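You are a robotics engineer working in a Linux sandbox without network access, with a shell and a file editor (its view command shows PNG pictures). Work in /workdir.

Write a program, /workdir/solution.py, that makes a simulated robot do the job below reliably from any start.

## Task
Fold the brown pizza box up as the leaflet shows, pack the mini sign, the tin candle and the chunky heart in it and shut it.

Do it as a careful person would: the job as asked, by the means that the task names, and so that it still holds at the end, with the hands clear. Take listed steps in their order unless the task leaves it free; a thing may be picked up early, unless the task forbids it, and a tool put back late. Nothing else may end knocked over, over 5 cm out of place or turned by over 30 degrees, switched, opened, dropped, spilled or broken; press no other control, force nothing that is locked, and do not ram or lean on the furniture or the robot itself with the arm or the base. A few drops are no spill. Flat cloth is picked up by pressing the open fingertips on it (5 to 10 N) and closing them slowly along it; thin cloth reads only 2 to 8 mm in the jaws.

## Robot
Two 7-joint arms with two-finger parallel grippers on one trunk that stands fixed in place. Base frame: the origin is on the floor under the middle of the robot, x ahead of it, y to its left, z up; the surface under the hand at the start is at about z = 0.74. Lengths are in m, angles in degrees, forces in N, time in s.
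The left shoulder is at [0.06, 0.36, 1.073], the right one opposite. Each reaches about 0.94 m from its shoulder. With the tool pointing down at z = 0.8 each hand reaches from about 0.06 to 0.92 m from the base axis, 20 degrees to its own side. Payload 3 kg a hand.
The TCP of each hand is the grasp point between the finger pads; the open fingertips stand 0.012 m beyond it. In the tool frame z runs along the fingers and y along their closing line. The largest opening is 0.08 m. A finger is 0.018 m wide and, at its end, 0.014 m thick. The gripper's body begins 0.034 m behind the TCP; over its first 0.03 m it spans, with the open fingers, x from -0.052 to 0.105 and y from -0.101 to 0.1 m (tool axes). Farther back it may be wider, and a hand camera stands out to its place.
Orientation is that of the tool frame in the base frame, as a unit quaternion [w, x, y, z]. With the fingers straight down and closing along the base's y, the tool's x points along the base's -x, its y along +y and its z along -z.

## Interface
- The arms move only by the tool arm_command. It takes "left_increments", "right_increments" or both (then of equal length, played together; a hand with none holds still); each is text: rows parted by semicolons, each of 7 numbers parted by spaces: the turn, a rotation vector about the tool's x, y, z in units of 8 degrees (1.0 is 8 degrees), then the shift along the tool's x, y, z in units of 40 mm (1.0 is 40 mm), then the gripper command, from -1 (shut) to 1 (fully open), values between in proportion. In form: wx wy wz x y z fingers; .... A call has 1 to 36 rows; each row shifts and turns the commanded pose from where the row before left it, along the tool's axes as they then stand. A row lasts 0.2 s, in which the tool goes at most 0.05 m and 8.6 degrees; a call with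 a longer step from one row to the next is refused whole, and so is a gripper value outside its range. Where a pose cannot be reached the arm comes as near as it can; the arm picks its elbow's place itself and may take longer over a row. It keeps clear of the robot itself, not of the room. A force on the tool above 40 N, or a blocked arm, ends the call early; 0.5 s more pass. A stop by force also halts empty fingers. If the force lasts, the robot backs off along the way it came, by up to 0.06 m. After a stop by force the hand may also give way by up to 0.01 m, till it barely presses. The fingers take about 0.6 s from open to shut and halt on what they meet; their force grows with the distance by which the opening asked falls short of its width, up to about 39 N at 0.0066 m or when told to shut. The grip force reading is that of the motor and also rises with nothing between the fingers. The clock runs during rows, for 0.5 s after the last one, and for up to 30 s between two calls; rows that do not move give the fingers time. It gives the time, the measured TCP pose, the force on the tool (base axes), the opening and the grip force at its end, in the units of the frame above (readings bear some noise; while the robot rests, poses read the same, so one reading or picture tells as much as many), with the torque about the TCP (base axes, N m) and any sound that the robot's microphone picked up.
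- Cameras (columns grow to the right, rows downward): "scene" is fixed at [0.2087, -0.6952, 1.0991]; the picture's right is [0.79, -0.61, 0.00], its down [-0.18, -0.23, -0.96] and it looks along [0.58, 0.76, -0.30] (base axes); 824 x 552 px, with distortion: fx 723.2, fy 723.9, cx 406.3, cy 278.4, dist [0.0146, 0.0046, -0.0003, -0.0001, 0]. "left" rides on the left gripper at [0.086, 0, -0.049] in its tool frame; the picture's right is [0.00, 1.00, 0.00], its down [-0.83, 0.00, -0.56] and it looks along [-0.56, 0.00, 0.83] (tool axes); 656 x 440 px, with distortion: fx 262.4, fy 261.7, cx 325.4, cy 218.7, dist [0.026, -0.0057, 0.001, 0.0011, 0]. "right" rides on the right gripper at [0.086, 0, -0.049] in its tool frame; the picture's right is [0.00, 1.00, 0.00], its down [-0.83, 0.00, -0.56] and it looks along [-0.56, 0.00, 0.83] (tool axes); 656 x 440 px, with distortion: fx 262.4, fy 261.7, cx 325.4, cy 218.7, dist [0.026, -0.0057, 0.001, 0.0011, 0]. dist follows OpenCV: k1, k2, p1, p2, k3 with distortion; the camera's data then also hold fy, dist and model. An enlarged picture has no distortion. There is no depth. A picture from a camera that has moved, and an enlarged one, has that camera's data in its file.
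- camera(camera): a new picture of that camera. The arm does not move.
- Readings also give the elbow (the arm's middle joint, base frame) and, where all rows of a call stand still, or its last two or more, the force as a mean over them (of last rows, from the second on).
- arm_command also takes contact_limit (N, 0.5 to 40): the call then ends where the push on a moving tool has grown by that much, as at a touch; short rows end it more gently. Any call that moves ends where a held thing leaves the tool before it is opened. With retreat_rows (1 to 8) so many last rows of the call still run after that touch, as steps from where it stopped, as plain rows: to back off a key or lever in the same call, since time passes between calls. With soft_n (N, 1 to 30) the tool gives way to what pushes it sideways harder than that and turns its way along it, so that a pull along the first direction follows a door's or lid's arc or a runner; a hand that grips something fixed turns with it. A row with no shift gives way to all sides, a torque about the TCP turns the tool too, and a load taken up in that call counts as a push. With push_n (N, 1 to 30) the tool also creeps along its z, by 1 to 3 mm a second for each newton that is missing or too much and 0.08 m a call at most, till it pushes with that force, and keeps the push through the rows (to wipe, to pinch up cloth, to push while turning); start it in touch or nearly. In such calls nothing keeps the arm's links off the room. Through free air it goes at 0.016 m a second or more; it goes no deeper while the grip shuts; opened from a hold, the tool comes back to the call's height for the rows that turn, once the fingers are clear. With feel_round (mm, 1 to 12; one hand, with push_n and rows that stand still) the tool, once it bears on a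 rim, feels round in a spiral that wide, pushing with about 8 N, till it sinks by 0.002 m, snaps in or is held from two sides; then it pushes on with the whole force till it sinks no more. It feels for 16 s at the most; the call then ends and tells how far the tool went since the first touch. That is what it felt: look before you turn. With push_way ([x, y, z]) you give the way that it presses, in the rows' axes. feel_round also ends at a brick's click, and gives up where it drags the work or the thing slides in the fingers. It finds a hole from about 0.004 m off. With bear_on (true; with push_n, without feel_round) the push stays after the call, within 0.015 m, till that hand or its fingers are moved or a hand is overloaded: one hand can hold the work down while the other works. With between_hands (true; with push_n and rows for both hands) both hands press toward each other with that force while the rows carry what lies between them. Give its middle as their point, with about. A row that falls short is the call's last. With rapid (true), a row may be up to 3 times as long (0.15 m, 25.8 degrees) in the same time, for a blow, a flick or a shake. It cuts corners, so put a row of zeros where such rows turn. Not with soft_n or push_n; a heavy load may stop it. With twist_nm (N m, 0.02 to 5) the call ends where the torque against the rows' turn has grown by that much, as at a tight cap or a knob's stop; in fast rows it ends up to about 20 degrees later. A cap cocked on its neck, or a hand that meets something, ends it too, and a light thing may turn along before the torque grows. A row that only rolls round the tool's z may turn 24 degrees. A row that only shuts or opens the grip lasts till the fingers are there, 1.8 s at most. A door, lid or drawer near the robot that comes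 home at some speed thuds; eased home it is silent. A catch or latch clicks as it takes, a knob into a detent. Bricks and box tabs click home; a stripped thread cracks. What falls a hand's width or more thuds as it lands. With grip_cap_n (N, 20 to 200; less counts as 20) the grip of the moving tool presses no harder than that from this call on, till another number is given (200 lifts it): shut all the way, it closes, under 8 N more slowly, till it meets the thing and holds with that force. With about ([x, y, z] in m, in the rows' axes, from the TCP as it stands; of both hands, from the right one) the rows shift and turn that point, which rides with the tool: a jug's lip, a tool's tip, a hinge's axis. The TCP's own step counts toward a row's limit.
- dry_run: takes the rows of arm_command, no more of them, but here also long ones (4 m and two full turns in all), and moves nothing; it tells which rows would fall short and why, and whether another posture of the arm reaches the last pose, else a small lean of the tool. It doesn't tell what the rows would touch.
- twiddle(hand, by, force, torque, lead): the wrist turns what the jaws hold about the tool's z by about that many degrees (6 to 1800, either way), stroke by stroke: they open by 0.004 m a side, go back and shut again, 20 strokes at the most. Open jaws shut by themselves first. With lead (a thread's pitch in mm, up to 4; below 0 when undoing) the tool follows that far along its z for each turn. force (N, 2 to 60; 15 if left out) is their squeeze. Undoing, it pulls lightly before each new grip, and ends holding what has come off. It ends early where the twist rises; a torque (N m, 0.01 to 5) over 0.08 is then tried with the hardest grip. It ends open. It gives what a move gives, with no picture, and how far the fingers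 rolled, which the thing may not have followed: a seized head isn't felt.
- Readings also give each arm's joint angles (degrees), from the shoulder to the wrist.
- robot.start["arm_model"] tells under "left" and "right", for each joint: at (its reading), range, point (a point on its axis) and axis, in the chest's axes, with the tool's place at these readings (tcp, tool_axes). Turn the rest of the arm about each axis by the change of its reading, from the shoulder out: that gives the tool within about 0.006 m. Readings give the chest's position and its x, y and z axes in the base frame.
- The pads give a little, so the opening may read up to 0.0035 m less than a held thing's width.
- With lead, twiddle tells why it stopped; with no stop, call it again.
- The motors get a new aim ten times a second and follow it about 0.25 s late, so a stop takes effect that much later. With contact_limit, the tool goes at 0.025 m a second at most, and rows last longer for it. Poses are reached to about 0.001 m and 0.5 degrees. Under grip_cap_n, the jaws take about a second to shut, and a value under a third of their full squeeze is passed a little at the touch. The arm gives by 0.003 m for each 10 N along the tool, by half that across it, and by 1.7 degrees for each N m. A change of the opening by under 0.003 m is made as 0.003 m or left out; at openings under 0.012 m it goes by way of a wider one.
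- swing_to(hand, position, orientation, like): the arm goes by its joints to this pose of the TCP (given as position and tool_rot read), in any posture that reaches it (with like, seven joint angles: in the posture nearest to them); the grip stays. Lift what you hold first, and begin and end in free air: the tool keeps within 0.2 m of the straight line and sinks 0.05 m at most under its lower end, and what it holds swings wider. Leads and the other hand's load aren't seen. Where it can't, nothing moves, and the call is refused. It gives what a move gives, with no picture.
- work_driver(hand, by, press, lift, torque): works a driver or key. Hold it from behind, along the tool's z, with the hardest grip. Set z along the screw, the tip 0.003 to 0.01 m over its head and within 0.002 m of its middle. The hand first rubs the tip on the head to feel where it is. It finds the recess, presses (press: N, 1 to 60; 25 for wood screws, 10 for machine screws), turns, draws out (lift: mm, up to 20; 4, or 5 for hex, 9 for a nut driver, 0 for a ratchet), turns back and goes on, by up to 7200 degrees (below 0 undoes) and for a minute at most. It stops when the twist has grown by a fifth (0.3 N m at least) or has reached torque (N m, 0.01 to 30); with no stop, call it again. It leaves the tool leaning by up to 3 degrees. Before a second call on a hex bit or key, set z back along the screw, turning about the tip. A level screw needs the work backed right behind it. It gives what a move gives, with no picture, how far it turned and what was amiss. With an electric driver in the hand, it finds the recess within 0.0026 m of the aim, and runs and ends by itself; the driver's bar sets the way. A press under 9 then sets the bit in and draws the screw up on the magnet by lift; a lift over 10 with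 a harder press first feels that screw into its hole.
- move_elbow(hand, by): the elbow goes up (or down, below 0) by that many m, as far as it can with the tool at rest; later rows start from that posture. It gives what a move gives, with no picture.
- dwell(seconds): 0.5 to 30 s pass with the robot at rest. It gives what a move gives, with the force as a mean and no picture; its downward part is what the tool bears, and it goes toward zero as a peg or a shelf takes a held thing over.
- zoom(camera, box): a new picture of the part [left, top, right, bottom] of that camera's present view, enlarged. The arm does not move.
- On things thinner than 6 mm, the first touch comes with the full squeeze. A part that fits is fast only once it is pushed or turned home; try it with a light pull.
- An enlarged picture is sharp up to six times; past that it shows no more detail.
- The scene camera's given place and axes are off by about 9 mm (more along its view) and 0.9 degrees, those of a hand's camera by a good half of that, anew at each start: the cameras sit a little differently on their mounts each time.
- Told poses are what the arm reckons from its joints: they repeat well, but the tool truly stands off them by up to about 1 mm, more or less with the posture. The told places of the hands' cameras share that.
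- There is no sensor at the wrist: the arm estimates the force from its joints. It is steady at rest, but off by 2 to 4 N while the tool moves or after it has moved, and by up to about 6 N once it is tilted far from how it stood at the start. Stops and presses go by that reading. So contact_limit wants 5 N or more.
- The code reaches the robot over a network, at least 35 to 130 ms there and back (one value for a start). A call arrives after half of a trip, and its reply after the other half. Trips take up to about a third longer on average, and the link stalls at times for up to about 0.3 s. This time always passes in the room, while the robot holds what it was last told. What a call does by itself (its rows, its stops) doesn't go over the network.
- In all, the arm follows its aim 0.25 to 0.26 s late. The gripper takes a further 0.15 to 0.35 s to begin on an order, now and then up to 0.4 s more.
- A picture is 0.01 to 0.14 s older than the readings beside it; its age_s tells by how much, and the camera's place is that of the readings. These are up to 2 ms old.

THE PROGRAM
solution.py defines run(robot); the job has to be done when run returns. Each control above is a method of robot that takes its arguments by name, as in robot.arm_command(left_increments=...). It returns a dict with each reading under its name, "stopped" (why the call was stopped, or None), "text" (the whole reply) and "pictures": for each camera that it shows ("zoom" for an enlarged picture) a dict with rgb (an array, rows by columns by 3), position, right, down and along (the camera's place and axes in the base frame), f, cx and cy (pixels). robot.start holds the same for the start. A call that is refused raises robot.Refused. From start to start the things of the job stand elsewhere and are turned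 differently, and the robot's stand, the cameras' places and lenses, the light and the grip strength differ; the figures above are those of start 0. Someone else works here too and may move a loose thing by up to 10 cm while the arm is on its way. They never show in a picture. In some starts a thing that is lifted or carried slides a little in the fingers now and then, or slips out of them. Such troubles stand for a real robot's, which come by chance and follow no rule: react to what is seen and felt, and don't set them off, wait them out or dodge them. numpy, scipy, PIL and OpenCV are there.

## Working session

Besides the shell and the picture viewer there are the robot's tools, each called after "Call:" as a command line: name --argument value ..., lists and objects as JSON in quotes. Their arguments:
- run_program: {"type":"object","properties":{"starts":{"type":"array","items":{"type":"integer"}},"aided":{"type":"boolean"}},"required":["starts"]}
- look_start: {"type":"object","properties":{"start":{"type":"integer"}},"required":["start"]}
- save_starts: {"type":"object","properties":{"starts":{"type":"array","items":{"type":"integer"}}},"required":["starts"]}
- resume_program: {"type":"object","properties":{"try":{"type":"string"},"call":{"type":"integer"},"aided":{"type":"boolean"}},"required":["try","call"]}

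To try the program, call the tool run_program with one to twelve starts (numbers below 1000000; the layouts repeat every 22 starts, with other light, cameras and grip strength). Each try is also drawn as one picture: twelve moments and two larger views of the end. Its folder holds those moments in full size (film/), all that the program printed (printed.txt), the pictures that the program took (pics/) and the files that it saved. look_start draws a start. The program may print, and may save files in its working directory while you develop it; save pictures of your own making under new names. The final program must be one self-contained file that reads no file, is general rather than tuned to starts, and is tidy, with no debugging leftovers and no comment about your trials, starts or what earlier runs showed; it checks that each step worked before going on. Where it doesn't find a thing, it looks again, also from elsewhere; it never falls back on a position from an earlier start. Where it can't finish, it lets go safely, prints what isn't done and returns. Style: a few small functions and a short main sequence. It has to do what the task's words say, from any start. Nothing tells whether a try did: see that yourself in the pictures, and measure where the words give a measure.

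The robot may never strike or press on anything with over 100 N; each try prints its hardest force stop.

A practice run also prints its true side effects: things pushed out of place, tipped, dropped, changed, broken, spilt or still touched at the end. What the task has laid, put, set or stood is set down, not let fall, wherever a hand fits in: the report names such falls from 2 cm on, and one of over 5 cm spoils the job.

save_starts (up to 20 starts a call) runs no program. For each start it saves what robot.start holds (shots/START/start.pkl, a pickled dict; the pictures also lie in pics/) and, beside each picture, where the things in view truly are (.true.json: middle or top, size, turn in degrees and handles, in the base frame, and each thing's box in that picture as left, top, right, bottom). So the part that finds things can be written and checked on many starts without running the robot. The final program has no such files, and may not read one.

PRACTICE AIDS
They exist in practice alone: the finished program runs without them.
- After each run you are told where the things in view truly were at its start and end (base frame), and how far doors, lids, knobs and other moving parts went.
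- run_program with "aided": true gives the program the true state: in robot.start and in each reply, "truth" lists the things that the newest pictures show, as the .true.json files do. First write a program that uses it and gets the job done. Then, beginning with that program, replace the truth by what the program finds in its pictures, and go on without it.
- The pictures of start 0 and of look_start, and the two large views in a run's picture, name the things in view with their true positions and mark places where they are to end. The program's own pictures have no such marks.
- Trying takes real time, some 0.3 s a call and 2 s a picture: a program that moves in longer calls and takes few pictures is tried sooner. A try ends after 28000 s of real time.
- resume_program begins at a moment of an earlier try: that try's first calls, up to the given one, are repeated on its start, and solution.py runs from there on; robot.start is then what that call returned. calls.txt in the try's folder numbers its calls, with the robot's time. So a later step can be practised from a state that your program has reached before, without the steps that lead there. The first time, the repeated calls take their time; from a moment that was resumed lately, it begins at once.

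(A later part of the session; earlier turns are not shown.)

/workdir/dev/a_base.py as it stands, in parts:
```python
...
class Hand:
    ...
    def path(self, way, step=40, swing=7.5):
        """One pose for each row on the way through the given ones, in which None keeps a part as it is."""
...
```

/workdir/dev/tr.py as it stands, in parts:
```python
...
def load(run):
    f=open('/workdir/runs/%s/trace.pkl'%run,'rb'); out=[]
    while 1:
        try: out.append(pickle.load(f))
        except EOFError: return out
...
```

Call:
run_program --starts '[1,0,11]' --aided true

```text
start 1: the program ran to its end; ended at 455 s after 218 calls; force stops 1, the hardest at 46 N; side effects: none; picture: runs/106_start1/film.png
truly, at the start (base frame, m): brown pizza box middle [0.655, 0.013, 0.741], turned 151.0 degrees; mini sign middle [0.562, -0.413, 0.751], turned 77.0 degrees; brown pizza box inside top [0.655, 0.011, 0.743], turned 151.0 degrees; tin candle middle [0.686, -0.428, 0.756], turned 11.0 degrees; chunky heart middle [0.795, 0.261, 0.75], turned -158.0 degrees; brown pizza box front wall middle [0.712, 0.113, 0.741], turned to -0.0 degrees (shut 90.0, open 0.0); brown pizza box wall top middle [0.726, 0.137, 0.741], turned to -0.0 degrees (shut 90.0, open 0.0); brown pizza box inner wall middle [0.739, 0.161, 0.741], turned to 0.0 degrees (shut 90.0, open 0.0); brown pizza box right front ear middle [0.617, 0.169, 0.741], turned to -0.0 degrees (shut 90.0, open 0.0); brown pizza box lid flap middle [0.492, -0.277, 0.741], turned to 0.0 degrees (shut 90.0, open 0.0); brown pizza box right side middle [0.559, 0.067, 0.741], turned to 0.0 degrees (shut 90.0, open 0.0); brown pizza box left front ear middle [0.809, 0.06, 0.741], turned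 to -0.0 degrees (shut 90.0, open 0.0); brown pizza box left lid wing middle [0.63, -0.237, 0.741], turned to 0.0 degrees (shut 90.0, open 0.0); brown pizza box left side middle [0.752, -0.042, 0.741], turned to 0.0 degrees (shut 90.0, open 0.0); brown pizza box lid middle [0.544, -0.184, 0.741], turned to -0.0 degrees (shut 90.0, open 0.0); brown pizza box back wall middle [0.598, -0.088, 0.741], turned to -0.0 degrees (shut 90.0, open 0.0)
truly, at the end (base frame, m): brown pizza box middle [0.599, 0.07, 0.741], turned -176.0 degrees; mini sign middle [0.562, -0.413, 0.751], turned 77.0 degrees; brown pizza box inside top [0.599, 0.068, 0.743], turned -176.0 degrees; tin candle middle [0.686, -0.428, 0.756], turned 11.0 degrees; chunky heart middle [0.822, 0.292, 0.75], turned 173.0 degrees; brown pizza box inner wall middle [0.591, 0.185, 0.808], turned to 4.0 degrees (shut 90.0, open 0.0); brown pizza box left side middle [0.692, 0.076, 0.765], turned to 73.6 degrees (shut 90.0, open 0.0); brown pizza box wall top middle [0.591, 0.191, 0.782], turned to 49.6 degrees (shut 90.0, open 0.0); brown pizza box left back ear middle [0.701, -0.039, 0.764], turned to -5.8 degrees (shut 90.0, open 0.0); brown pizza box right front ear middle [0.527, 0.161, 0.772], turned to 75.3 degrees (shut 90.0, open 0.0); brown pizza box left front ear middle [0.659, 0.17, 0.773], turned to 74.5 degrees (shut 90.0, open 0.0); brown pizza box front wall middle [0.592, 0.177, 0.76], turned to 50.8 degrees (shut 90.0, open 0.0); brown pizza box back wall middle [0.606, -0.046, 0.741], turned to 0.0 degrees (shut 90.0, open 0.0); brown pizza box right side middle [0.506, 0.064, 0.765], turned to 74.7 degrees (shut 90.0, open 0.0); brown pizza box right back ear middle [0.509, -0.051, 0.763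], turned to -9.4 degrees (shut 90.0, open 0.0); brown pizza box left lid wing middle [0.713, -0.153, 0.742], turned to 0.2 degrees (shut 90.0, open 0.0)
truly, parts that move: brown pizza box front wall turns from 90 (shut) to 0 (open) degrees: -0 at the start, -0 to 90.8 on the way, 50.8 at the end; brown pizza box wall top turns from 90 (shut) to 0 (open) degrees: -0 at the start, -0 to 90 on the way, 49.6 at the end; brown pizza box inner wall turns from 90 (shut) to 0 (open) degrees: 0 at the start, 0 to 12.9 on the way, 4 at the end; brown pizza box right front ear turns from 90 (shut) to 0 (open) degrees: -0 at the start, -22.7 to 119.5 on the way, 75.3 at the end; brown pizza box lid flap turns from 90 (shut) to 0 (open) degrees: 0 at the start, 0 to 0.1 on the way, 0.1 at the end; brown pizza box right side turns from 90 (shut) to 0 (open) degrees: 0 at the start, 0 to 145.6 on the way, 74.7 at the end; brown pizza box left front ear turns from 90 (shut) to 0 (open) degrees: -0 at the start, -16.8 to 120.9 on the way, 74.5 at the end; brown pizza box left lid wing turns from 90 (shut) to 0 (open) degrees: 0 at the start, 0 to 0.2 on the way, 0.2 at the end
Not done: fold the tray, fold the lid and the back wall, pack the items, shut the lid ("roll front" did not work).

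start 0: the program ran to its end; ended at 570 s after 258 calls; force stops 2, the hardest at 45 N; side effects: none; picture: runs/106_start0/film.png
truly, at the start (base frame, m): brown pizza box middle [0.717, 0.069, 0.741], turned 166.0 degrees; mini sign middle [0.622, -0.329, 0.751], turned 2.0 degrees; brown pizza box inside top [0.717, 0.068, 0.743], turned 166.0 degrees; tin candle middle [0.753, -0.321, 0.756], turned -12.0 degrees; chunky heart middle [0.87, 0.33, 0.75], turned -91.0 degrees; brown pizza box right front ear middle [0.639, 0.211, 0.741], turned to -0.0 degrees (shut 90.0, open 0.0); brown pizza box right side middle [0.61, 0.097, 0.741], turned to 0.0 degrees (shut 90.0, open 0.0); brown pizza box lid flap middle [0.635, -0.252, 0.741], turned to 0.0 degrees (shut 90.0, open 0.0); brown pizza box lid middle [0.661, -0.15, 0.741], turned to 0.0 degrees (shut 90.0, open 0.0); brown pizza box right back ear middle [0.582, -0.015, 0.741], turned to 0.0 degrees (shut 90.0, open 0.0); brown pizza box right lid wing middle [0.563, -0.128, 0.741], turned to 0.0 degrees (shut 90.0, open 0.0); brown pizza box front wall middle [0.746, 0.182, 0.741], turned to -0.0 degrees (shut 90.0, open 0.0); brown pizza box wall top middle [0.753, 0.208, 0.741], turned to -0.0 degrees (shut 90.0, open 0.0); brown pizza box inner wall middle [0.76, 0.234, 0.741], turned to 0.0 degrees (shut 90.0, open 0.0); brown pizza box left lid wing middle [0.758, -0.178, 0.741], turned to 0.0 degrees (shut 90.0, open 0.0); brown pizza box back wall middle [0.688, -0.043, 0.741], turned to -0.0 degrees (shut 90.0, open 0.0)
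truly, at the end (base frame, m): brown pizza box middle [0.661, 0.033, 0.742], turned 178.0 degrees; mini sign middle [0.845, -0.356, 0.751], turned 2.0 degrees; brown pizza box inside top [0.661, 0.031, 0.743], turned 178.0 degrees; tin candle middle [0.753, -0.321, 0.756], turned -12.0 degrees; chunky heart middle [0.87, 0.33, 0.75], turned -91.0 degrees; brown pizza box inner wall middle [0.665, 0.127, 0.808], turned to 1.5 degrees (shut 90.0, open 0.0); brown pizza box wall top middle [0.666, 0.144, 0.787], turned to 63.6 degrees (shut 90.0, open 0.0); brown pizza box front wall middle [0.665, 0.135, 0.763], turned to 63.3 degrees (shut 90.0, open 0.0); brown pizza box left front ear middle [0.729, 0.116, 0.772], turned to 94.2 degrees (shut 90.0, open 0.0); brown pizza box right front ear middle [0.594, 0.122, 0.776], turned to 94.6 degrees (shut 90.0, open 0.0); brown pizza box lid flap middle [0.647, -0.299, 0.742], turned to 0.1 degrees (shut 90.0, open 0.0); brown pizza box lid middle [0.651, -0.193, 0.741], turned to 0.0 degrees (shut 90.0, open 0.0); brown pizza box left lid wing middle [0.752, -0.201, 0.742], turned to 0.0 degrees (shut 90.0, open 0.0); brown pizza box right lid wing middle [0.551, -0.192, 0.742], turned to 0.2 degrees (shut 90.0, open 0.0); brown pizza box left side middle [0.754, 0.029, 0.765], turned to 74.5 degrees (shut 90.0, open 0.0); brown pizza box right side middle [0.564, 0.037, 0.763], turned to 63.9 degrees (shut 90.0, open 0.0)
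truly, parts that move: brown pizza box right front ear turns from 90 (shut) to 0 (open) degrees: -0 at the start, -0 to 167.5 on the way, 94.6 at the end; brown pizza box right side turns from 90 (shut) to 0 (open) degrees: 0 at the start, 0 to 121.8 on the way, 63.9 at the end; brown pizza box lid flap turns from 90 (shut) to 0 (open) degrees: 0 at the start, 0 to 0.1 on the way, 0.1 at the end; brown pizza box lid turns from 90 (shut) to 0 (open) degrees: 0 at the start, -0.3 to 0.8 on the way, 0 at the end; brown pizza box right back ear turns from 90 (shut) to 0 (open) degrees: 0 at the start, 0 to 0.1 on the way, 0.1 at the end; brown pizza box right lid wing turns from 90 (shut) to 0 (open) degrees: 0 at the start, -0.4 to 0.3 on the way, 0.2 at the end; brown pizza box front wall turns from 90 (shut) to 0 (open) degrees: -0 at the start, -0 to 105.8 on the way, 63.3 at the end; brown pizza box wall top turns from 90 (shut) to 0 (open) degrees: -0 at the start, -0 to 122.3 on the way, 63.6 at the end
Not done: fold the tray, fold the lid and the back wall, pack the items, shut the lid ("roll front" did not work).

start 11: the program ran to its end; ended at 1158 s after 555 calls; force stops 2, the hardest at 42 N; side effects: none; picture: runs/106_start11/film.png
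truly, at the start (base frame, m): brown pizza box middle [0.666, 0.022, 0.741], turned -157.0 degrees; mini sign middle [0.59, -0.268, 0.751], turned -66.0 degrees; brown pizza box inside top [0.666, 0.021, 0.743], turned -157.0 degrees; tin candle middle [0.913, -0.368, 0.756], turned -59.0 degrees; chunky heart middle [0.661, 0.318, 0.75], turned 42.0 degrees; brown pizza box left front ear middle [0.721, 0.174, 0.741], turned to -0.0 degrees (shut 90.0, open 0.0); brown pizza box inner wall middle [0.599, 0.179, 0.741], turned to 0.0 degrees (shut 90.0, open 0.0); brown pizza box wall top middle [0.609, 0.154, 0.741], turned to -0.0 degrees (shut 90.0, open 0.0); brown pizza box front wall middle [0.62, 0.129, 0.741], turned to -0.0 degrees (shut 90.0, open 0.0); brown pizza box left side middle [0.767, 0.066, 0.741], turned to 0.0 degrees (shut 90.0, open 0.0); brown pizza box right front ear middle [0.518, 0.087, 0.741], turned to -0.0 degrees (shut 90.0, open 0.0); brown pizza box right side middle [0.564, -0.021, 0.741], turned to 0.0 degrees (shut 90.0, open 0.0); brown pizza box right lid wing middle [0.663, -0.228, 0.741], turned to 0.0 degrees (shut 90.0, open 0.0); brown pizza box left back ear middle [0.813, -0.04, 0.741], turned to 0.0 degrees (shut 90.0, open 0.0); brown pizza box back wall middle [0.711, -0.084, 0.741], turned to -0.0 degrees (shut 90.0, open 0.0); brown pizza box right back ear middle [0.609, -0.127, 0.741], turned to 0.0 degrees (shut 90.0, open 0.0)
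truly, at the end (base frame, m): brown pizza box middle [0.588, 0.042, 0.741], turned 121.0 degrees; brown pizza box inside top [0.587, 0.041, 0.743], turned 121.0 degrees; brown pizza box lid middle [0.585, 0.04, 0.786], turned to 91.5 degrees (shut 90.0, open 0.0); brown pizza box wall top middle [0.664, 0.088, 0.79], turned to 89.3 degrees (shut 90.0, open 0.0); brown pizza box right lid wing middle [0.544, 0.112, 0.767], turned to 87.8 degrees (shut 90.0, open 0.0); brown pizza box right side middle [0.543, 0.116, 0.766], turned to 89.6 degrees (shut 90.0, open 0.0); brown pizza box left lid wing middle [0.63, -0.029, 0.767], turned to 87.8 degrees (shut 90.0, open 0.0); brown pizza box left side middle [0.634, -0.032, 0.766], turned to 89.5 degrees (shut 90.0, open 0.0); brown pizza box inner wall middle [0.661, 0.086, 0.766], turned to 89.8 degrees (shut 90.0, open 0.0); brown pizza box lid flap middle [0.658, 0.085, 0.763], turned to 88.8 degrees (shut 90.0, open 0.0); brown pizza box front wall middle [0.667, 0.09, 0.766], turned to 89.4 degrees (shut 90.0, open 0.0); brown pizza box right back ear middle [0.484, 0.049, 0.766], turned to 95.1 degrees (shut 90.0, open 0.0); brown pizza box left back ear middle [0.546, -0.054, 0.766], turned to 93.8 degrees (shut 90.0, open 0.0); brown pizza box back wall middle [0.51, -0.005, 0.766], turned to 90.6 degrees (shut 90.0, open 0.0); box leaflet middle [1.005, 0.026, 0.873], turned -87.0 degrees
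truly, parts that move: brown pizza box left front ear turns from 90 (shut) to 0 (open) degrees: -0 at the start, -19.1 to 118.4 on the way, 89.6 at the end; brown pizza box inner wall turns from 90 (shut) to 0 (open) degrees: 0 at the start, 0 to 107.7 on the way, 89.8 at the end; brown pizza box wall top turns from 90 (shut) to 0 (open) degrees: -0 at the start, -0 to 98 on the way, 89.3 at the end; brown pizza box front wall turns from 90 (shut) to 0 (open) degrees: -0 at the start, -0 to 90.5 on the way, 89.4 at the end; brown pizza box left side turns from 90 (shut) to 0 (open) degrees: 0 at the start, 0 to 144.1 on the way, 89.5 at the end; brown pizza box right front ear turns from 90 (shut) to 0 (open) degrees: -0 at the start, -23 to 117.5 on the way, 89.6 at the end; brown pizza box right side turns from 90 (shut) to 0 (open) degrees: 0 at the start, 0 to 145.6 on the way, 89.6 at the end; brown pizza box right lid wing turns from 90 (shut) to 0 (open) degrees: 0 at the start, 0 to 91.3 on the way, 87.8 at the end
```

```bash
cd /workdir && for s in 1 0 11; do echo == $s; cut -c1-220 runs/106_start$s/log.txt; done
```

```text
== 1
6/5s   searched mini sign [ 564.1 -411.5   78. ] err [2.1 1.5 1. ]
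6/5s   searched tin candle [ 687.8 -425.3    0. ] err [1.8 2.7 0. ]
6/5s   searched chunky heart [795.3 261.5 202.5] err [0.3 0.5 0.5]
6/5s survey [656.3  12.3 -29.2] err [ 1.2 -0.3  0.3] 
6/5s  table [ 505.8 -488.   330. ] leaflet [ 938.5 -234.8] [865.5 178.8] [array([-0.1,  0.4, -0.5,  4.2,  1.4,  5. ,  0.5]), array([ 0.2, -0. , -0.3,  1.9, -3.2,  9.9, -0.1])]
6/5s   [ 564.1 -411.5   78. ] err [2.1 1.5 1. ] [ 687.8 -425.3    0. ] err [1.8 2.7 0. ] [795.3 261.5 202.5] err [0.3 0.5 0.5]
7/5s   grip chunky heart left h 202 0 0 room 29
11/15s   sight chunky heart True [796.8 259.  204. ] err [ 1.8 -2.   2. ]
14/21s   held 49.4
18/31s   lowered 0.6 [822. 292. 174.] w 49.4
23/36s   sight chunky heart True [822.9 289.5 172.5] err [ 0.9 -2.5 -0.5]
23/36s drag
34/65s  look [666.5  81.7 -29.1] err [0.6 1.  0.4] 
34/65s square_up
44/90s  look [598.7  94.3   0.5] err [0.1 1.2 0.3] 
44/90s fold_far_side
74/147s  look [593.1  95.9   2.4] err [-0.1  1.1  0.3] fs=73(74) ffe=-6(-6) fbe=-6(-6)
74/147s fold_near_side
88/176s  look [595.2  95.4   3. ] err [-0.1  1.2  0.4] ns=72(75) nfe=-11(-10) nbe=-7()
88/176s fold_front_ears
103/207s  look [595.   94.8   3. ] err [-0.4  0.6  0.3] ffe=72(71) nfe=72(72)
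103/207s crease_front
129/264s  look [595.3  93.7   3. ] err [-0.   0.8  0.3] wt=25(25) FW=7(4) iw=-3(4)
129/264s roll_front
142/299s   STOP the right hand fell short [array([0., 0., 0.]), array([0., 0., 0.])]
145/302s   STOP the left hand fell short [array([0., 0., 0.]), array([0., 0., 0.])]
147/302s  look [596.2  78.1   3. ] err [-2.6 41.7 -0. ] fs=71(74) ns=77(75) ffe=90(74) nfe=70(74) FW=81(49) wt=0(39) iw=41(4)
147/302s roll_front
160/334s   STOP the right hand fell short [array([0., 0., 0.]), array([0., 0., 0.])]
163/338s   STOP the left hand fell short [array([0., 0., 0.]), array([0., 0., 0.])]
165/338s  look [598.4  48.4   2.8] err [-0.6 24.  -0.2] fs=69(71) ns=75(74) ffe=90(72) nfe=90(74) FW=82(49) wt=-7(39) iw=33(4)
165/338s roll_front
182/377s   STOP stopped in row 11 (left hand): the force on the tool passed its limit at 46 N (the readings are from after the stop); the commanded pose is now the me 
187/383s  look [600.6  11.2   3.2] err [-0.   0.9  0.4] fs=73() ns=70() ffe=89(74) nfe=90(74) FW=87(49) wt=-12(50) iw=26(4)
187/383s drag
198/412s   fit failed
198/412s  look [597.4  91.5   3.8] err [1.1 0.6 0.4] 
198/412s roll_front
211/447s   STOP the right hand fell short [array([0., 0., 0.]), array([0., 0., 0.])]
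214/450s   STOP the left hand fell short [array([0., 0., 0.]), array([0., 0., 0.])]
216/450s  look [598.8  68.4   3.4] err [ 0.2 -1.4  0.1] fs=71(74) ns=77(75) ffe=76(74) nfe=90(75) FW=55(51) wt=3(50) iw=47(4)
== 0
6/5s   searched mini sign [ 619.6 -329.8    1.5] err [-2.4 -0.8 -0.5]
6/5s   searched tin candle [ 753.4 -322.8    0. ] err [ 0.4 -1.8  0. ]
6/5s   searched chunky heart [870.4 328.3 270. ] err [ 0.4 -1.7  1. ]
6/5s survey [717.   68.3 -14.4] err [ 0.1 -1.   0.1] 
6/5s  table [ 555. -390.  428.] leaflet [ 905.5 -298.8] [978.5 114.8] [array([-0. ,  0. ,  0.2, -0.1, -6.1,  7.9,  0.4]), array([ 0. , -0.6,  0.1, -0. ,  1. ,  5.5,  0.6])]
6/5s   [ 619.6 -329.8    1.5] err [-2.4 -0.8 -0.5] [ 753.4 -322.8    0. ] err [ 0.4 -1.8  0. ] [870.4 328.3 270. ] err [ 0.4 -1.7  1. ]
7/5s   grip mini sign right h 181 0 0 room 69
11/15s   sight mini sign True [ 623.2 -329.6    1.5] err [ 1.2 -0.6 -0.5]
14/21s   held 49.3
18/31s   lowered -0.2 [ 846.  -356.     1.5] w 49.3
23/37s   sight mini sign True [ 846.3 -356.4    1.5] err [ 1.3 -0.4 -0.5]
23/37s drag
34/64s  look [688.1 101.6 -14.5] err [-0.7 -0.9  0.1] 
34/64s square_up
43/87s  look [647.3 101.8   0.2] err [-0.6 -2.5  0.2] 
43/87s fold_far_side
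80/155s  look [641.6 104.5   3.3] err [-1.1 -2.2 -0.2] fs=74(74) ffe=-7(-7) fbe=-7(-7)
80/155s fold_near_side
87/175s   STOP stopped in row 22 (left hand): the arm was blocked (hand on something outside); the commanded pose is now the measured one 
93/183s  look [644.  103.7   4.1] err [-0.7 -2.9 -0.1] ns=65(64) nfe=-4(-0) nbe=1()
93/183s fold_front_ears
108/217s  look [644.5 104.    4. ] err [-0.5 -2.7 -0.3] ffe=66(72) nfe=68(72)
108/217s crease_front
134/279s  look [646.2 102.6   4. ] err [-0.4 -2.3  0. ] wt=11(16) FW=14(11) iw=-6(1)
134/279s roll_front
147/314s   STOP the right hand fell short [array([0., 0., 0.]), array([0., 0., 0.])]
150/318s   STOP the left hand fell short [array([0., 0., 0.]), array([0., 0., 0.])]
152/318s  look [654.2  59.6   6.7] err [-0.6 -2.4  0.1] fs=72(72) ns=65(64) ffe=90(76) nfe=80(74) FW=58(56) wt=1(30) iw=28(1)
152/318s drag
163/346s  look [636.3 100.2   7.2] err [-0.3 -2.8 -0.1] 
163/346s roll_front
176/381s   STOP the right hand fell short [array([0., 0., 0.]), array([0., 0., 0.])]
179/386s   STOP the left hand fell short [array([0., 0., 0.]), array([0., 0., 0.])]
181/386s  look [648.4  81.2  10.9] err [-2.8 17.4 -0. ] fs=68(66) ns=63(64) ffe=83(75) nfe=82(79) FW=81(59) wt=2(30) iw=20(2)
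181/386s drag
192/412s  look [629.7  84.2  10.8] err [-0.3 -2.8  0.2] 
192/412s drag
203/438s  look [624.  102.8  11.2] err [-0.  -3.3 -0.2] 
203/438s square_up
212/461s  look [655.3  53.   -2.2] err [-0.1 -2.3  0. ] 
212/461s roll_front
229/507s   STOP stopped in row 12 (left hand): the force on the tool passed its limit at 40 N (the readings are from after the stop); the commanded pose is now the me 
234/515s  look [655.6  37.   -2.5] err [-0.6 -2.9  0. ] fs=58(59) ns=50(58) ffe=92(94) nfe=90(95) FW=93(63) wt=16(64) iw=11(1)
234/515s roll_front
251/559s   STOP stopped in row 12 (left hand): the force on the tool passed its limit at 45 N (the readings are from after the stop); the commanded pose is now the me 
256/566s  look [660.4  30.1  -2.5] err [-0.5 -2.8  0.2] fs=74(74) ns=61(64) ffe=90(94) nfe=91(95) FW=88(63) wt=23(64) iw=14(2)
== 11
6/5s   searched mini sign [ 588.9 -265.8  114. ] err [-1.1  2.2  0. ]
6/5s   searched tin candle [ 910.1 -365.8    0. ] err [-2.9  2.2  0. ]
6/5s   searched chunky heart [662.6 316.6  43.5] err [ 1.6 -1.4  1.5]
6/5s survey [665.1  22.9  22.9] err [-0.7  0.9 -0.3] 
6/5s  table [ 504.9 -436.   382. ] leaflet [ 917.3 -181.9] [902.7 237.9] [array([-0. , -0.4, -0.2,  1. , -1.6, -7.5, -0.1]), array([-0.1,  0.2,  0. , -1.4, -2.6, -5.9, -0.2])]
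6/5s   [ 588.9 -265.8  114. ] err [-1.1  2.2  0. ] [ 910.1 -365.8    0. ] err [-2.9  2.2  0. ] [662.6 316.6  43.5] err [ 1.6 -1.4  1.5]
7/5s   grip mini sign right h 294 0 0 room 221
11/13s   sight mini sign True [ 587.  -266.2  114. ] err [-3.   1.8  0. ]
14/19s   held 49.6
18/29s   lowered 0.5 [ 546. -368.  114.] w 49.6
23/34s   sight mini sign True [ 544.8 -369.1  114. ] err [-3.2  1.9  0. ]
24/34s   grip chunky heart left h 44 0 0 room 161
28/41s   sight chunky heart True [661.4 316.1  42. ] err [ 0.4 -1.9  0. ]
31/47s   held 48.8
35/55s   lowered -0.5 [738. 340.  42.] w 48.5
40/61s   sight chunky heart True [738.8 338.8  45. ] err [-0.2 -2.2  1. ]
40/61s drag
51/92s  look [564.2  89.6  23. ] err [-0.5  1.6 -0.5] 
51/92s square_up
60/116s  look [593.4  90.7   0.4] err [ 0.   1.3 -0.6] 
60/116s drag
71/141s  look [597.5 107.2   0.5] err [ 0.1  0.9 -0.5] 
71/141s fold_far_side
94/187s  look [595.2 108.4   1.9] err [ 0.1  0.8 -0.5] fs=73(74) ffe=-7(-8) fbe=-6(-8)
94/187s fold_near_side
101/204s   STOP stopped in row 13 (left hand): the arm was blocked (hand on something outside); the commanded pose is now the measured one 
103/206s   STOP the right hand fell short [array([ 3.5, -1.1, -0.2]), array([0., 0., 0.])]
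107/211s  look [595.9 108.5   2.3] err [-0.5  1.1 -0.6] ns=35(30) nfe=2(-0) nbe=-1()
107/211s fold_near_side
117/236s   STOP the right hand fell short [array([ 3.1, -1.4, -0.3]), array([0., 0., 0.])]
121/240s  look [597.3 107.6   2.7] err [ 0.   0.7 -0.6] ns=72(75) nfe=-7(-10) nbe=-7()
121/240s fold_front_ears
136/274s  look [597.4 107.7   2.7] err [ 0.1  0.8 -0.6] ffe=74(72) nfe=72(72)
136/274s crease_front
162/333s  look [598.1 108.5   2.8] err [ 0.1  1.4 -0.4] wt=23(20) FW=7(7) iw=1(1)
162/333s roll_front
193/401s  look [582.9 129.4  -6. ] err [-0.1  1.2 -0.3] fs=74(74) ns=32(75) ffe=54(73) nfe=51(73) FW=50(46) wt=11(55) iw=87(43)
193/401s drag
204/428s  look [610.2 110.7  -5.9] err [ 0.2  1.4 -0.2] 
204/428s roll_front
221/470s   STOP stopped in row 8 (left hand): the force on the tool passed its limit at 42 N (the readings are from after the stop); the commanded pose is now the mea 
226/477s  look [610.4 102.6  -6. ] err [ 0.3  1.6 -0.6] fs=74(74) ns=81(75) ffe=92(73) nfe=90(73) FW=50(46) wt=32(50) iw=61(43)
226/477s roll_front
251/538s    heard: click, click
257/545s  look [609.8  96.9  -6.6] err [ 0.8  1.1 -0.3] fs=91(89) ns=88(89) ffe=88(90) nfe=90(90) FW=90(89) wt=91(90) iw=89(90)
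257/545s fold_back_ears
272/579s  look [607.9  97.3  -7.8] err [ 0.6  1.3 -0.5] fbe=91() nbe=0()
272/579s slide_tray
283/598s  look [596.8 110.6  -0.3] err [ 0.1  1.5 -0.2] 
283/598s fold_back_ears
292/623s   STOP stopped in row 19 (left hand): the force on the tool passed its limit at 40 N (the readings are from after the stop); the commanded pose is now the me 
297/629s  look [584.4 115.   -2.7] err [ 0.   1.4 -0.3] fbe=91() nbe=0()
297/629s slide_tray
308/647s  look [597.  112.   -0.5] err [-0.2  1.4 -0.3] 
308/647s fold_back_ears
323/681s  look [594.7 112.4  -2.1] err [-0.1  1.  -0.3] fbe=91() nbe=0()
323/681s fold_back_ears
338/712s  look [592.9 113.1  -3.4] err [-0.2  1.4 -0.4] fbe=91() nbe=90()
338/712s fold_far_wing
368/770s  look [595.4 111.6  -4.7] err [-0.2  1.7 -0.1] fw=53(53)
368/770s slide_tray
379/788s  look [598.1 111.3  -0.1] err [-0.1  1.7 -0.5] 
379/788s fold_near_wing
393/818s  look [597.3 111.4   0.6] err [-0.4  1.6 -0.4] nw=44(46)
393/818s fold_flap
416/864s  look [597.5 113.7   1. ] err [ 0.3  2.3 -0.2] flap=84(88)
416/864s lift_lid
430/898s  look [598.  113.8   0.9] err [-0.3  1.9 -0.5] bw=17() lid=-3(-1)
430/898s raise_back
442/932s  look [599.8 114.1   1.5] err [0.  1.  0.3] bw=36() lid=20(17)
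442/932s slide_tray
452/957s  look [586.2  39.5 -59.7] err [ 1.5 -0.6  0.2] 
453/957s   grip mini sign right h 294 0 0 room 183
457/966s   sight mini sign True [ 545.6 -369.5  114. ] err [-2.4  1.5  0. ]
460/971s   held 49.6
463/985s   lowered -1.9 [616.8  24.9  30.3] w 49.6
468/990s   sight mini sign True [613.   28.4  30. ] err [-0.   3.4  0. ]
471/995s  look [586.3  39.4 -59.7] err [ 1.6 -0.7  0.1] 
472/995s   grip tin candle right h 330 24 0 room 77
476/1003s   sight tin candle True [ 909. -367.    0.] err [-4.  1.  0.]
479/1010s   held 52.5
483/1022s   lowered 0.1 [ 846. -368.    0.] w 52.5
488/1027s   sight tin candle True [ 846.2 -368.5    0. ] err [-3.8  1.5  0. ]
491/1030s  look [586.4  38.7 -59.9] err [ 1.6 -1.3  0. ] 
492/1030s   grip tin candle right h 240 0 0 room 160
496/1039s   sight tin candle True [ 848.4 -367.     0. ] err [-1.6  3.   0. ]
499/1044s   held 52.5
502/1059s   lowered 0.0 [586.9  87.6  60.1] w 52.5
507/1065s   sight tin candle True [583.1  89.8   0. ] err [-4.9  4.8  0. ]
510/1067s  look [585.9  38.4 -60. ] err [ 1.2 -1.7 -0.1] 
511/1067s   grip chunky heart left h 45 0 0 room 103
515/1076s   sight chunky heart True [738.9 337.6  43.5] err [-0.1 -3.4 -0.5]
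518/1082s   held 48.8
521/1095s   lowered -0.4 [532.2  37.4  30. ] w 48.8
526/1100s   sight chunky heart True [530.4  35.6  30. ] err [-4.6 -2.4 -2. ]
529/1104s  look [585.3  40.3 -59.5] err [0.6 0.3 0.4] 
529/1104s tuck_wings
540/1128s  look [586.9  39.6 -59.4] err [ 0.2 -1.4 -0.4] lid=69(70) bw=90() fw=87(87) nw=87(87)
540/1128s press_lid
553/1154s  look [589.   42.2 -59.9] err [ 0.8  0.1 -1.1] lid=86(92) bw=91()
```

```bash
cd /workdir && cat dev/tr.py dev/gaps.py dev/g2.py; python3 dev/tr.py 106_start1 130 146 j
```

```text
import sys,pickle,numpy as np
np.set_printoptions(precision=0,suppress=True,linewidth=220)
def load(run):
    f=open('/workdir/runs/%s/trace.pkl'%run,'rb'); out=[]
    while 1:
        try: out.append(pickle.load(f))
        except EOFError: return out
if __name__=='__main__':
  a,b=int(sys.argv[2]),int(sys.argv[3]); v=sys.argv[4] if len(sys.argv)>4 else ''
  for n,where,kw,r in load(sys.argv[1]):
    if a<=n<=b:
        hs=''.join(h[0] for h in ('left','right') if h+'_increments' in kw)
        print(n,' '.join(where.split()[-2:]),hs,max([len(x.split(';')) for k,x in kw.items() if 'incr' in k]+[0]),[k for k in kw if 'incr' not in k],
              *['%s %s F%s w%.0f'%(h[0].upper(),np.array(r[h+'_position'])*1000-(0,0,740),np.array(r[h+'_wrist_force']),r[h+'_width']*1000) for h in ('left','right')], (r['stopped'] or '')[:130])
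        if 'j' in v: print('     ',*[np.array(r[h+'_joint angles']) for h in ('left','right')])
        if 't' in v: print(r['text'])
"""arm-to-arm gap and reach slack along traced calls:  gaps.py RUN [limit]"""
import sys; sys.path.insert(0,'/workdir/dev')
import numpy as np, kin
from tr import load
from scipy.spatial.transform import Rotation as Rot
H=('left','right')
def replay(run,a=0,b=9999):
    prev=None
    for n,where,kw,r in load(run):
        if prev and a<=n<=b and any(h+'_increments' in kw for h in H):
            qs={}
            for h in H:
                q0,q1=np.array(prev[h+'_joint angles']),np.array(r[h+'_joint angles'])
                if h+'_increments' not in kw: qs[h]=[(q0,prev[h+'_width'])]; continue
                T=kin.frames(h,q0)[7];p,R=T[:3,3].copy(),T[:3,:3].copy(); rows=np.array([x.split() for x in kw[h+'_increments'].split(';')],float); out=[]; q=q0
                if r['stopped']: rows=rows[:int(r['stopped'].split('row ')[1].split()[0])] if 'row ' in r['stopped'] else rows
                for i,x in enumerate(rows):
                    p=p+R@x[3:6]*.04; R=R@Rot.from_rotvec(np.radians(x[:3]*8)).as_matrix()
                    q,e=kin.ik(h,p,R,q,10); out.append(q)
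                d=q1-out[-1]
                qs[h]=[(q+d*(i+1)/len(out),(x[6]+1)*.04) for i,(q,x) in enumerate(zip(out,rows))]
            N=max(map(len,qs.values())); G=[]
            for i in range(N):
                (ql,wl),(qr,wr)=(qs[h][min(i,len(qs[h])-1)] for h in H)
                G.append((kin.gap(ql,qr,wl,wr),i+1))
            yield n,where,min(G),N,[min(kin.slack(h,q) for q,_ in qs[h]) for h in H],r
        prev=r
if __name__=='__main__':
    lim=float(sys.argv[2]) if len(sys.argv)>2 else 25; best={}
    for n,where,g,N,sl,r in replay(sys.argv[1]):
        if g[0][0]<lim or r['stopped'] and 'asked' not in r['stopped']: print(n,' '.join(w.split(':')[0] for w in where.split()[-3:]),g,N,sl,(r['stopped'] or '')[:90] if 'asked' not in (r['stopped'] or '') else '')
exec(open('/workdir/dev/off2.py').read())
import kin
QS={'left':np.array([11,6,-13,125,2,49,-92.]),'right':np.array([24,8,-18,123,3,50,-86.])}
def solve(h,pose,q=None):
    p,R,w=pose; H=Hand.__new__(Hand); H.side=1 if h=='left' else -1
    q=QS[h] if q is None else q
    T=kin.frames(h,q)[7]; H.p,H.R,H.w=T[:3,3]*1000,T[:3,:3],w
    for a,b,_ in H.path([pose],60,15): q,e=kin.ik(h,a/1000,b,q,12)
    return q
def G(pl,pr):
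    ql,qr=solve('left',pl),solve('right',pr)
    return kin.gap(ql,qr,pl[2]/1000,pr[2]/1000)
def holder(B,x,y,heading,lean=0,width=80,z=3): return B.tool(x,y,z+9*sin(lean),heading,lean*vec(cos(heading),sin(heading)),width)
130 fold_tray:1264 fold:1252 lr 3 [] L [597. 355. 242.] F[ 1. -1. -0.] w80 R [ 620. -314.  242.] F[-0.  1.  0.] w80 
      [ -6.   4.   7. 127.  -1.  48. -86.] [111. -74. -83. 116. -73.  90. -45.]
131 hold:869 enter:245 r 14 [] L [597. 354. 242.] F[ 1. -1.  0.] w80 R [599.  24.  19.] F[-0. -0.  1.] w80 
      [ -6.   4.   7. 127.  -1.  48. -86.] [ 161.  -87. -106.   93.  -88.   75.  -20.]
132 touch:238 shift:228 r 18 ['contact_limit'] L [597. 354. 242.] F[ 1. -1.  1.] w80 R [599.  24.  15.] F[ 0. -1.  2.] w80 stopped in row 14 (right hand): the force on the tool changed by as much as was asked; the commanded pose now lies on the row's li
      [ -6.   4.   7. 127.  -1.  48. -86.] [ 161.  -87. -106.   93.  -88.   74.  -20.]
133 roll_front:1028 hold:872 r 4 ['bear_on', 'push_n', 'push_way'] L [596. 354. 242.] F[ 1. -1.  1.] w80 R [599.  24.  15.] F[-1. -5. 29.] w80 
      [ -6.   4.   7. 127.  -1.  48. -86.] [ 161.  -87. -106.   93.  -88.   74.  -20.]
134 roll_front:1029 enter:245 l 18 [] L [584. 308.  19.] F[ 1. -0.  1.] w0 R [599.  24.  15.] F[-1. -4. 28.] w80 
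      [ -5.  32.   9. 128.  36.  22. -28.] [ 161.  -87. -106.   93.  -88.   74.  -20.]
135 fold:1252 roll_front:1030 l 36 [] L [589. 202.  71.] F[-2.  1.  6.] w40 R [599.  24.  15.] F[-1. -3. 28.] w80 
      [  5.  26.  10. 128.  33.  24. -14.] [ 161.  -87. -106.   93.  -88.   74.  -20.]
136 fold:1252 roll_front:1030 l 1 [] L [589. 199.  70.] F[-2.  3.  4.] w40 R [599.  24.  15.] F[-1. -4. 28.] w80 
      [  5.  27.  10. 128.  33.  24. -13.] [ 161.  -87. -106.   93.  -88.   74.  -20.]
137 fold:1252 roll_front:1031 l 8 [] L [590. 181.  63.] F[0. 1. 9.] w29 R [599.  24.  15.] F[-0. -4. 28.] w80 
      [ -1.  29.  18. 126.  42.  24. -22.] [ 161.  -87. -106.   93.  -88.   74.  -20.]
138 roll_front:1032 leave:249 r 4 [] L [590. 181.  63.] F[-0. -1. 10.] w29 R [596.  23.  77.] F[1. 1. 1.] w80 
      [ -1.  29.  18. 126.  42.  24. -22.] [ 159.  -83. -102.   96.  -84.   77.  -20.]
139 roll_front:1033 free_ears:1059 r 5 [] L [590. 181.  62.] F[ 1.  1. 10.] w29 R [471.  34.  51.] F[1. 0. 1.] w0 
      [ -1.  29.  18. 126.  42.  24. -22.] [ 149.  -83. -106.  120.  -90.   61.   -6.]
140 roll_front:1033 free_ears:1060 r 12 [] L [590. 181.  62.] F[1. 1. 9.] w29 R [489.  35.  51.] F[ 3. -0.  0.] w0 
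      [ -1.  29.  18. 126.  42.  24. -22.] [ 149.  -83. -106.  117.  -89.   62.   -8.]
141 roll_front:1033 free_ears:1061 r 2 [] L [590. 181.  62.] F[ 1.  1. 10.] w29 R [471.  34.  87.] F[ 1. -0. -1.] w0 
      [ -1.  29.  18. 126.  42.  24. -22.] [ 147.  -81. -102.  121.  -87.   64.   -6.]
142 roll_front:1033 free_ears:1059 r 8 [] L [590. 181.  62.] F[-0. -1.  9.] w29 R [682.  45.  87.] F[-0. -0.  1.] w0 
      [ -1.  29.  18. 126.  42.  24. -22.] [164. -97. -90.  77. -90.  78. -32.]
143 let_go:647 leave:249 l 4 [] L [590. 181. 127.] F[-0. -2. -2.] w28 R [682.  45.  87.] F[-0. -0.  1.] w0 
      [ -0.  20.  16. 128.  38.  30. -16.] [164. -97. -90.  78. -90.  78. -32.]
144 let_go:647 leave:249 r 3 [] L [590. 182. 127.] F[-0. -1. -1.] w28 R [682.  45. 130.] F[0. 0. 1.] w0 
      [ -0.  20.  16. 128.  39.  30. -16.] [164. -89. -93.  78. -82.  77. -32.]
145 _fresh:1378 views:589 lr 16 [] L [590. 183. 242.] F[1. 1. 0.] w28 R [683.  44. 217.] F[0. 1. 0.] w0 
      [ -0.   6.  14. 127.  33.  44.  -7.] [164. -80. -91.  77. -74.  81. -33.]
```

```bash
cd /workdir && cat > dev/el.py <<'E'
"""calls at which a first joint changes much:  el.py RUN"""
import sys; sys.path.insert(0,'/workdir/dev')
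from tr import *
prev={}
for n,where,kw,r in load(sys.argv[1]):
    for h in ('left','right'):
        q=np.array(r[h+'_joint angles'])
        if h not in prev or abs(q[2]-prev[h][2])>float(sys.argv[2] if len(sys.argv)>2 else 15):
            print(n,' '.join(w.split(':')[0] for w in where.split()[-3:]),h,q,'elbow',np.array(r[h+'_elbow'])*1000,'tcp',np.array(r[h+'_position'])*1000-(0,0,740)); prev[h]=q
E
for s in 1 0 11; do echo == $s; python3 dev/el.py 106_start$s 20 | head -24; done
```

```text
== 1
1 survey _fresh views left [ 17.  -8.   2. 134.   0.  54.  19.] elbow [  95.  346. 1397.] tcp [519. 200. 292.]
1 survey _fresh views right [  6. -10.   8. 136.   2.  54.  13.] elbow [  86. -345. 1398.] tcp [ 520. -240.  292.]
31 align let_go leave right [ 69.  18. -38. 143.  29.   6.  36.] elbow [ 164. -227. 1353.] tcp [ 534. -136.  129.]
32 look _fresh views right [113. -35. -87. 131. -42.  59. -10.] elbow [ 205. -490. 1335.] tcp [ 528. -174.  242.]
37 align square_up enter right [ 164.  -41. -134.  134.  -59.   31.  107.] elbow [ 317. -373. 1274.] tcp [429. -62.  19.]
41 align let_go leave right [ 126.  -36. -103.  140.  -50.   46.   62.] elbow [ 244. -473. 1318.] tcp [ 464. -149.  130.]
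96 fold_front_ears sweep_ear enter left [  -0.   22.   25.  149.   44.    7. -108.] elbow [ 246.  327. 1340.] tcp [453. 193.  37.]
104 _run_code fold_tray fold left [ -4.   5.   5. 127.  -0.  49. -87.] elbow [ 167.  361. 1381.] tcp [597. 356. 242.]
130 _run_code fold_tray fold right [111. -74. -83. 116. -73.  90. -45.] elbow [ 245. -611. 1169.] tcp [ 620. -314.  242.]
131 roll_front hold enter right [ 161.  -87. -106.   93.  -88.   75.  -20.] elbow [ 385. -389. 1067.] tcp [599.  24.  19.]
188 fold_tray fold align right [106. -71. -84. 116. -70.  87. -51.] elbow [ 221. -623. 1182.] tcp [ 623. -361.  242.]
191 align drag enter right [ 114.  -83. -112.  123. -103.   49.   57.] elbow [ 258. -620. 1079.] tcp [ 612. -251.   20.]
196 look _fresh views right [127. -73. -84. 111. -72.  89. -35.] elbow [ 306. -552. 1171.] tcp [ 618. -189.  243.]
200 roll_front hold enter right [ 161.  -86. -107.   92.  -86.   74.  -21.] elbow [ 385. -388. 1072.] tcp [602.  21.  18.]
== 0
1 survey _fresh views left [ 14.  -8.   5. 134.   1.  54.  18.] elbow [  97.  343. 1397.] tcp [520. 200. 292.]
1 survey _fresh views right [  7. -10.   8. 136.   2.  54.  14.] elbow [  85. -346. 1398.] tcp [ 520. -240.  292.]
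35 fold_tray fold align right [ 20.   8. -14. 122.   3.  50. -72.] elbow [ 185. -336. 1374.] tcp [ 618. -299.  242.]
39 align let_go leave left [ 22.  38. -17.  97.  14.  44.  -2.] elbow [ 307.  287. 1274.] tcp [743. 279. 129.]
59 bend lift_edge bite left [ 11.  52.   3.  87.  19.  41. -91.] elbow [ 355.  298. 1200.] tcp [738. 168.  20.]
85 fold_near_side bend enter right [  19.   46.   28.  119.   53.  -15. -118.] elbow [ 309. -233. 1242.] tcp [536.  24.  17.]
89 fold let_go leave right [  38.   28.    4.  121.   47.    2. -102.] elbow [ 231. -218. 1312.] tcp [576.  26. 129.]
91 look _fresh views right [ 40.  22. -27. 105.  12.  56. -86.] elbow [ 226. -271. 1340.] tcp [ 670. -193.  243.]
173 fold roll_front free_ears right [ 44.  34.  -3. 118.  29.  25. -82.] elbow [ 240. -194. 1290.] tcp [517.  32.  52.]
206 align square_up enter right [ 33.  72. -26.  55.  30.  56.  -3.] elbow [ 350. -213. 1101.] tcp [ 804. -107.   22.]
222 fold roll_front free_ears right [ 44.  33.  -5. 120.  33.  22. -78.] elbow [ 238. -199. 1294.] tcp [527.   5.  51.]
== 11
1 survey _fresh views left [ 12.  -8.   7. 134.   1.  54.  18.] elbow [  94.  343. 1397.] tcp [520. 200. 292.]
1 survey _fresh views right [  5. -10.   9. 136.   2.  54.  13.] elbow [  85. -344. 1398.] tcp [ 520. -240.  292.]
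47 align let_go leave left [ 44.  21. -16. 125.  20.  35.  36.] elbow [ 209.  246. 1340.] tcp [550.  86. 126.]
72 _run_code fold_tray fold right [ 18.   7. -12. 124.   2.  50. -86.] elbow [ 179. -340. 1376.] tcp [ 610. -300.  242.]
99 fold_near_side bend enter right [  13.   49.   39.  123.   58.  -26. -122.] elbow [ 321. -246. 1234.] tcp [488.  30.  16.]
103 fold let_go leave right [  42.   24.    9.  130.   63.   -4. -110.] elbow [ 202. -215. 1329.] tcp [491.  30. 118.]
105 look _fresh views right [ 55.  14. -40. 118.  12.  52. -83.] elbow [ 183. -275. 1363.] tcp [ 615. -192.  242.]
112 fold_near_side bend enter right [ 27.  41.  18. 130.  22. -19. -80.] elbow [ 286. -216. 1260.] tcp [489.  29.  16.]
119 look _fresh views right [ 27.  12. -11. 117.   3.  51. -78.] elbow [ 195. -308. 1366.] tcp [ 618. -191.  243.]
129 fold_front_ears sweep_ear enter left [  14.   20.   10.  147.   58.   12. -120.] elbow [ 234.  301. 1343.] tcp [455. 206.  37.]
137 _run_code fold_tray fold left [ 11.   5. -12. 127.   2.  48. -90.] elbow [ 169.  356. 1381.] tcp [599. 368. 242.]
197 align drag enter right [ 19.  34.  12. 132.  44.  -8. -10.] elbow [ 285. -262. 1288.] tcp [ 553. -130.   21.]
202 look _fresh views right [ 32.   8. -15. 123.   3.  49. -68.] elbow [ 174. -313. 1375.] tcp [ 591. -190.  242.]
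236 fold roll_front free_ears right [ 36.  33.   8. 122.  11.  16. -51.] elbow [ 246. -207. 1293.] tcp [479.  64.  51.]
335 fold let_go leave right [  4.  25.  30. 131.  -5.   8. -53.] elbow [ 254. -304. 1329.] tcp [538.  -6. 130.]
366 look _fresh views left [ 49.  10. -40. 122.   8.  50. -89.] elbow [ 177.  305. 1373.] tcp [611. 262. 244.]
381 fold_near_wing hold enter left [  51.   50.  -18.   95.   59.   36. -101.] elbow [ 265.  149. 1215.] tcp [615. -52.  21.]
384 fold_near_wing bend enter right [ 24.  33.   1. 147.  -2. -22. -66.] elbow [ 279. -262. 1295.] tcp [ 501. -151.   14.]
391 look _fresh views left [ 57.  11. -48. 123.  11.  50. -87.] elbow [ 174.  298. 1373.] tcp [607. 260. 242.]
395 fold_flap hold enter left [ 53.  49. -16.  98.  55.  29. -86.] elbow [ 254.  143. 1221.] tcp [599. -64.  20.]
409 fold fold_flap bend right [-14.  42.  28. 118.   4.  21. -87.] elbow [ 328. -386. 1258.] tcp [ 626. -182.   20.]
414 look _fresh views left [ 53.  10. -44. 123.   9.  50. -85.] elbow [ 172.  305. 1375.] tcp [604. 262. 243.]
427 fold let_go leave right [-28.  33.  50. 118. -44.  51.  49.] elbow [ 281. -408. 1308.] tcp [ 602. -188.  128.]
428 look _fresh views right [-52.  38.  78. 116. -43.  63. -45.] elbow [ 252. -474. 1311.] tcp [ 612. -187.  242.]
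```

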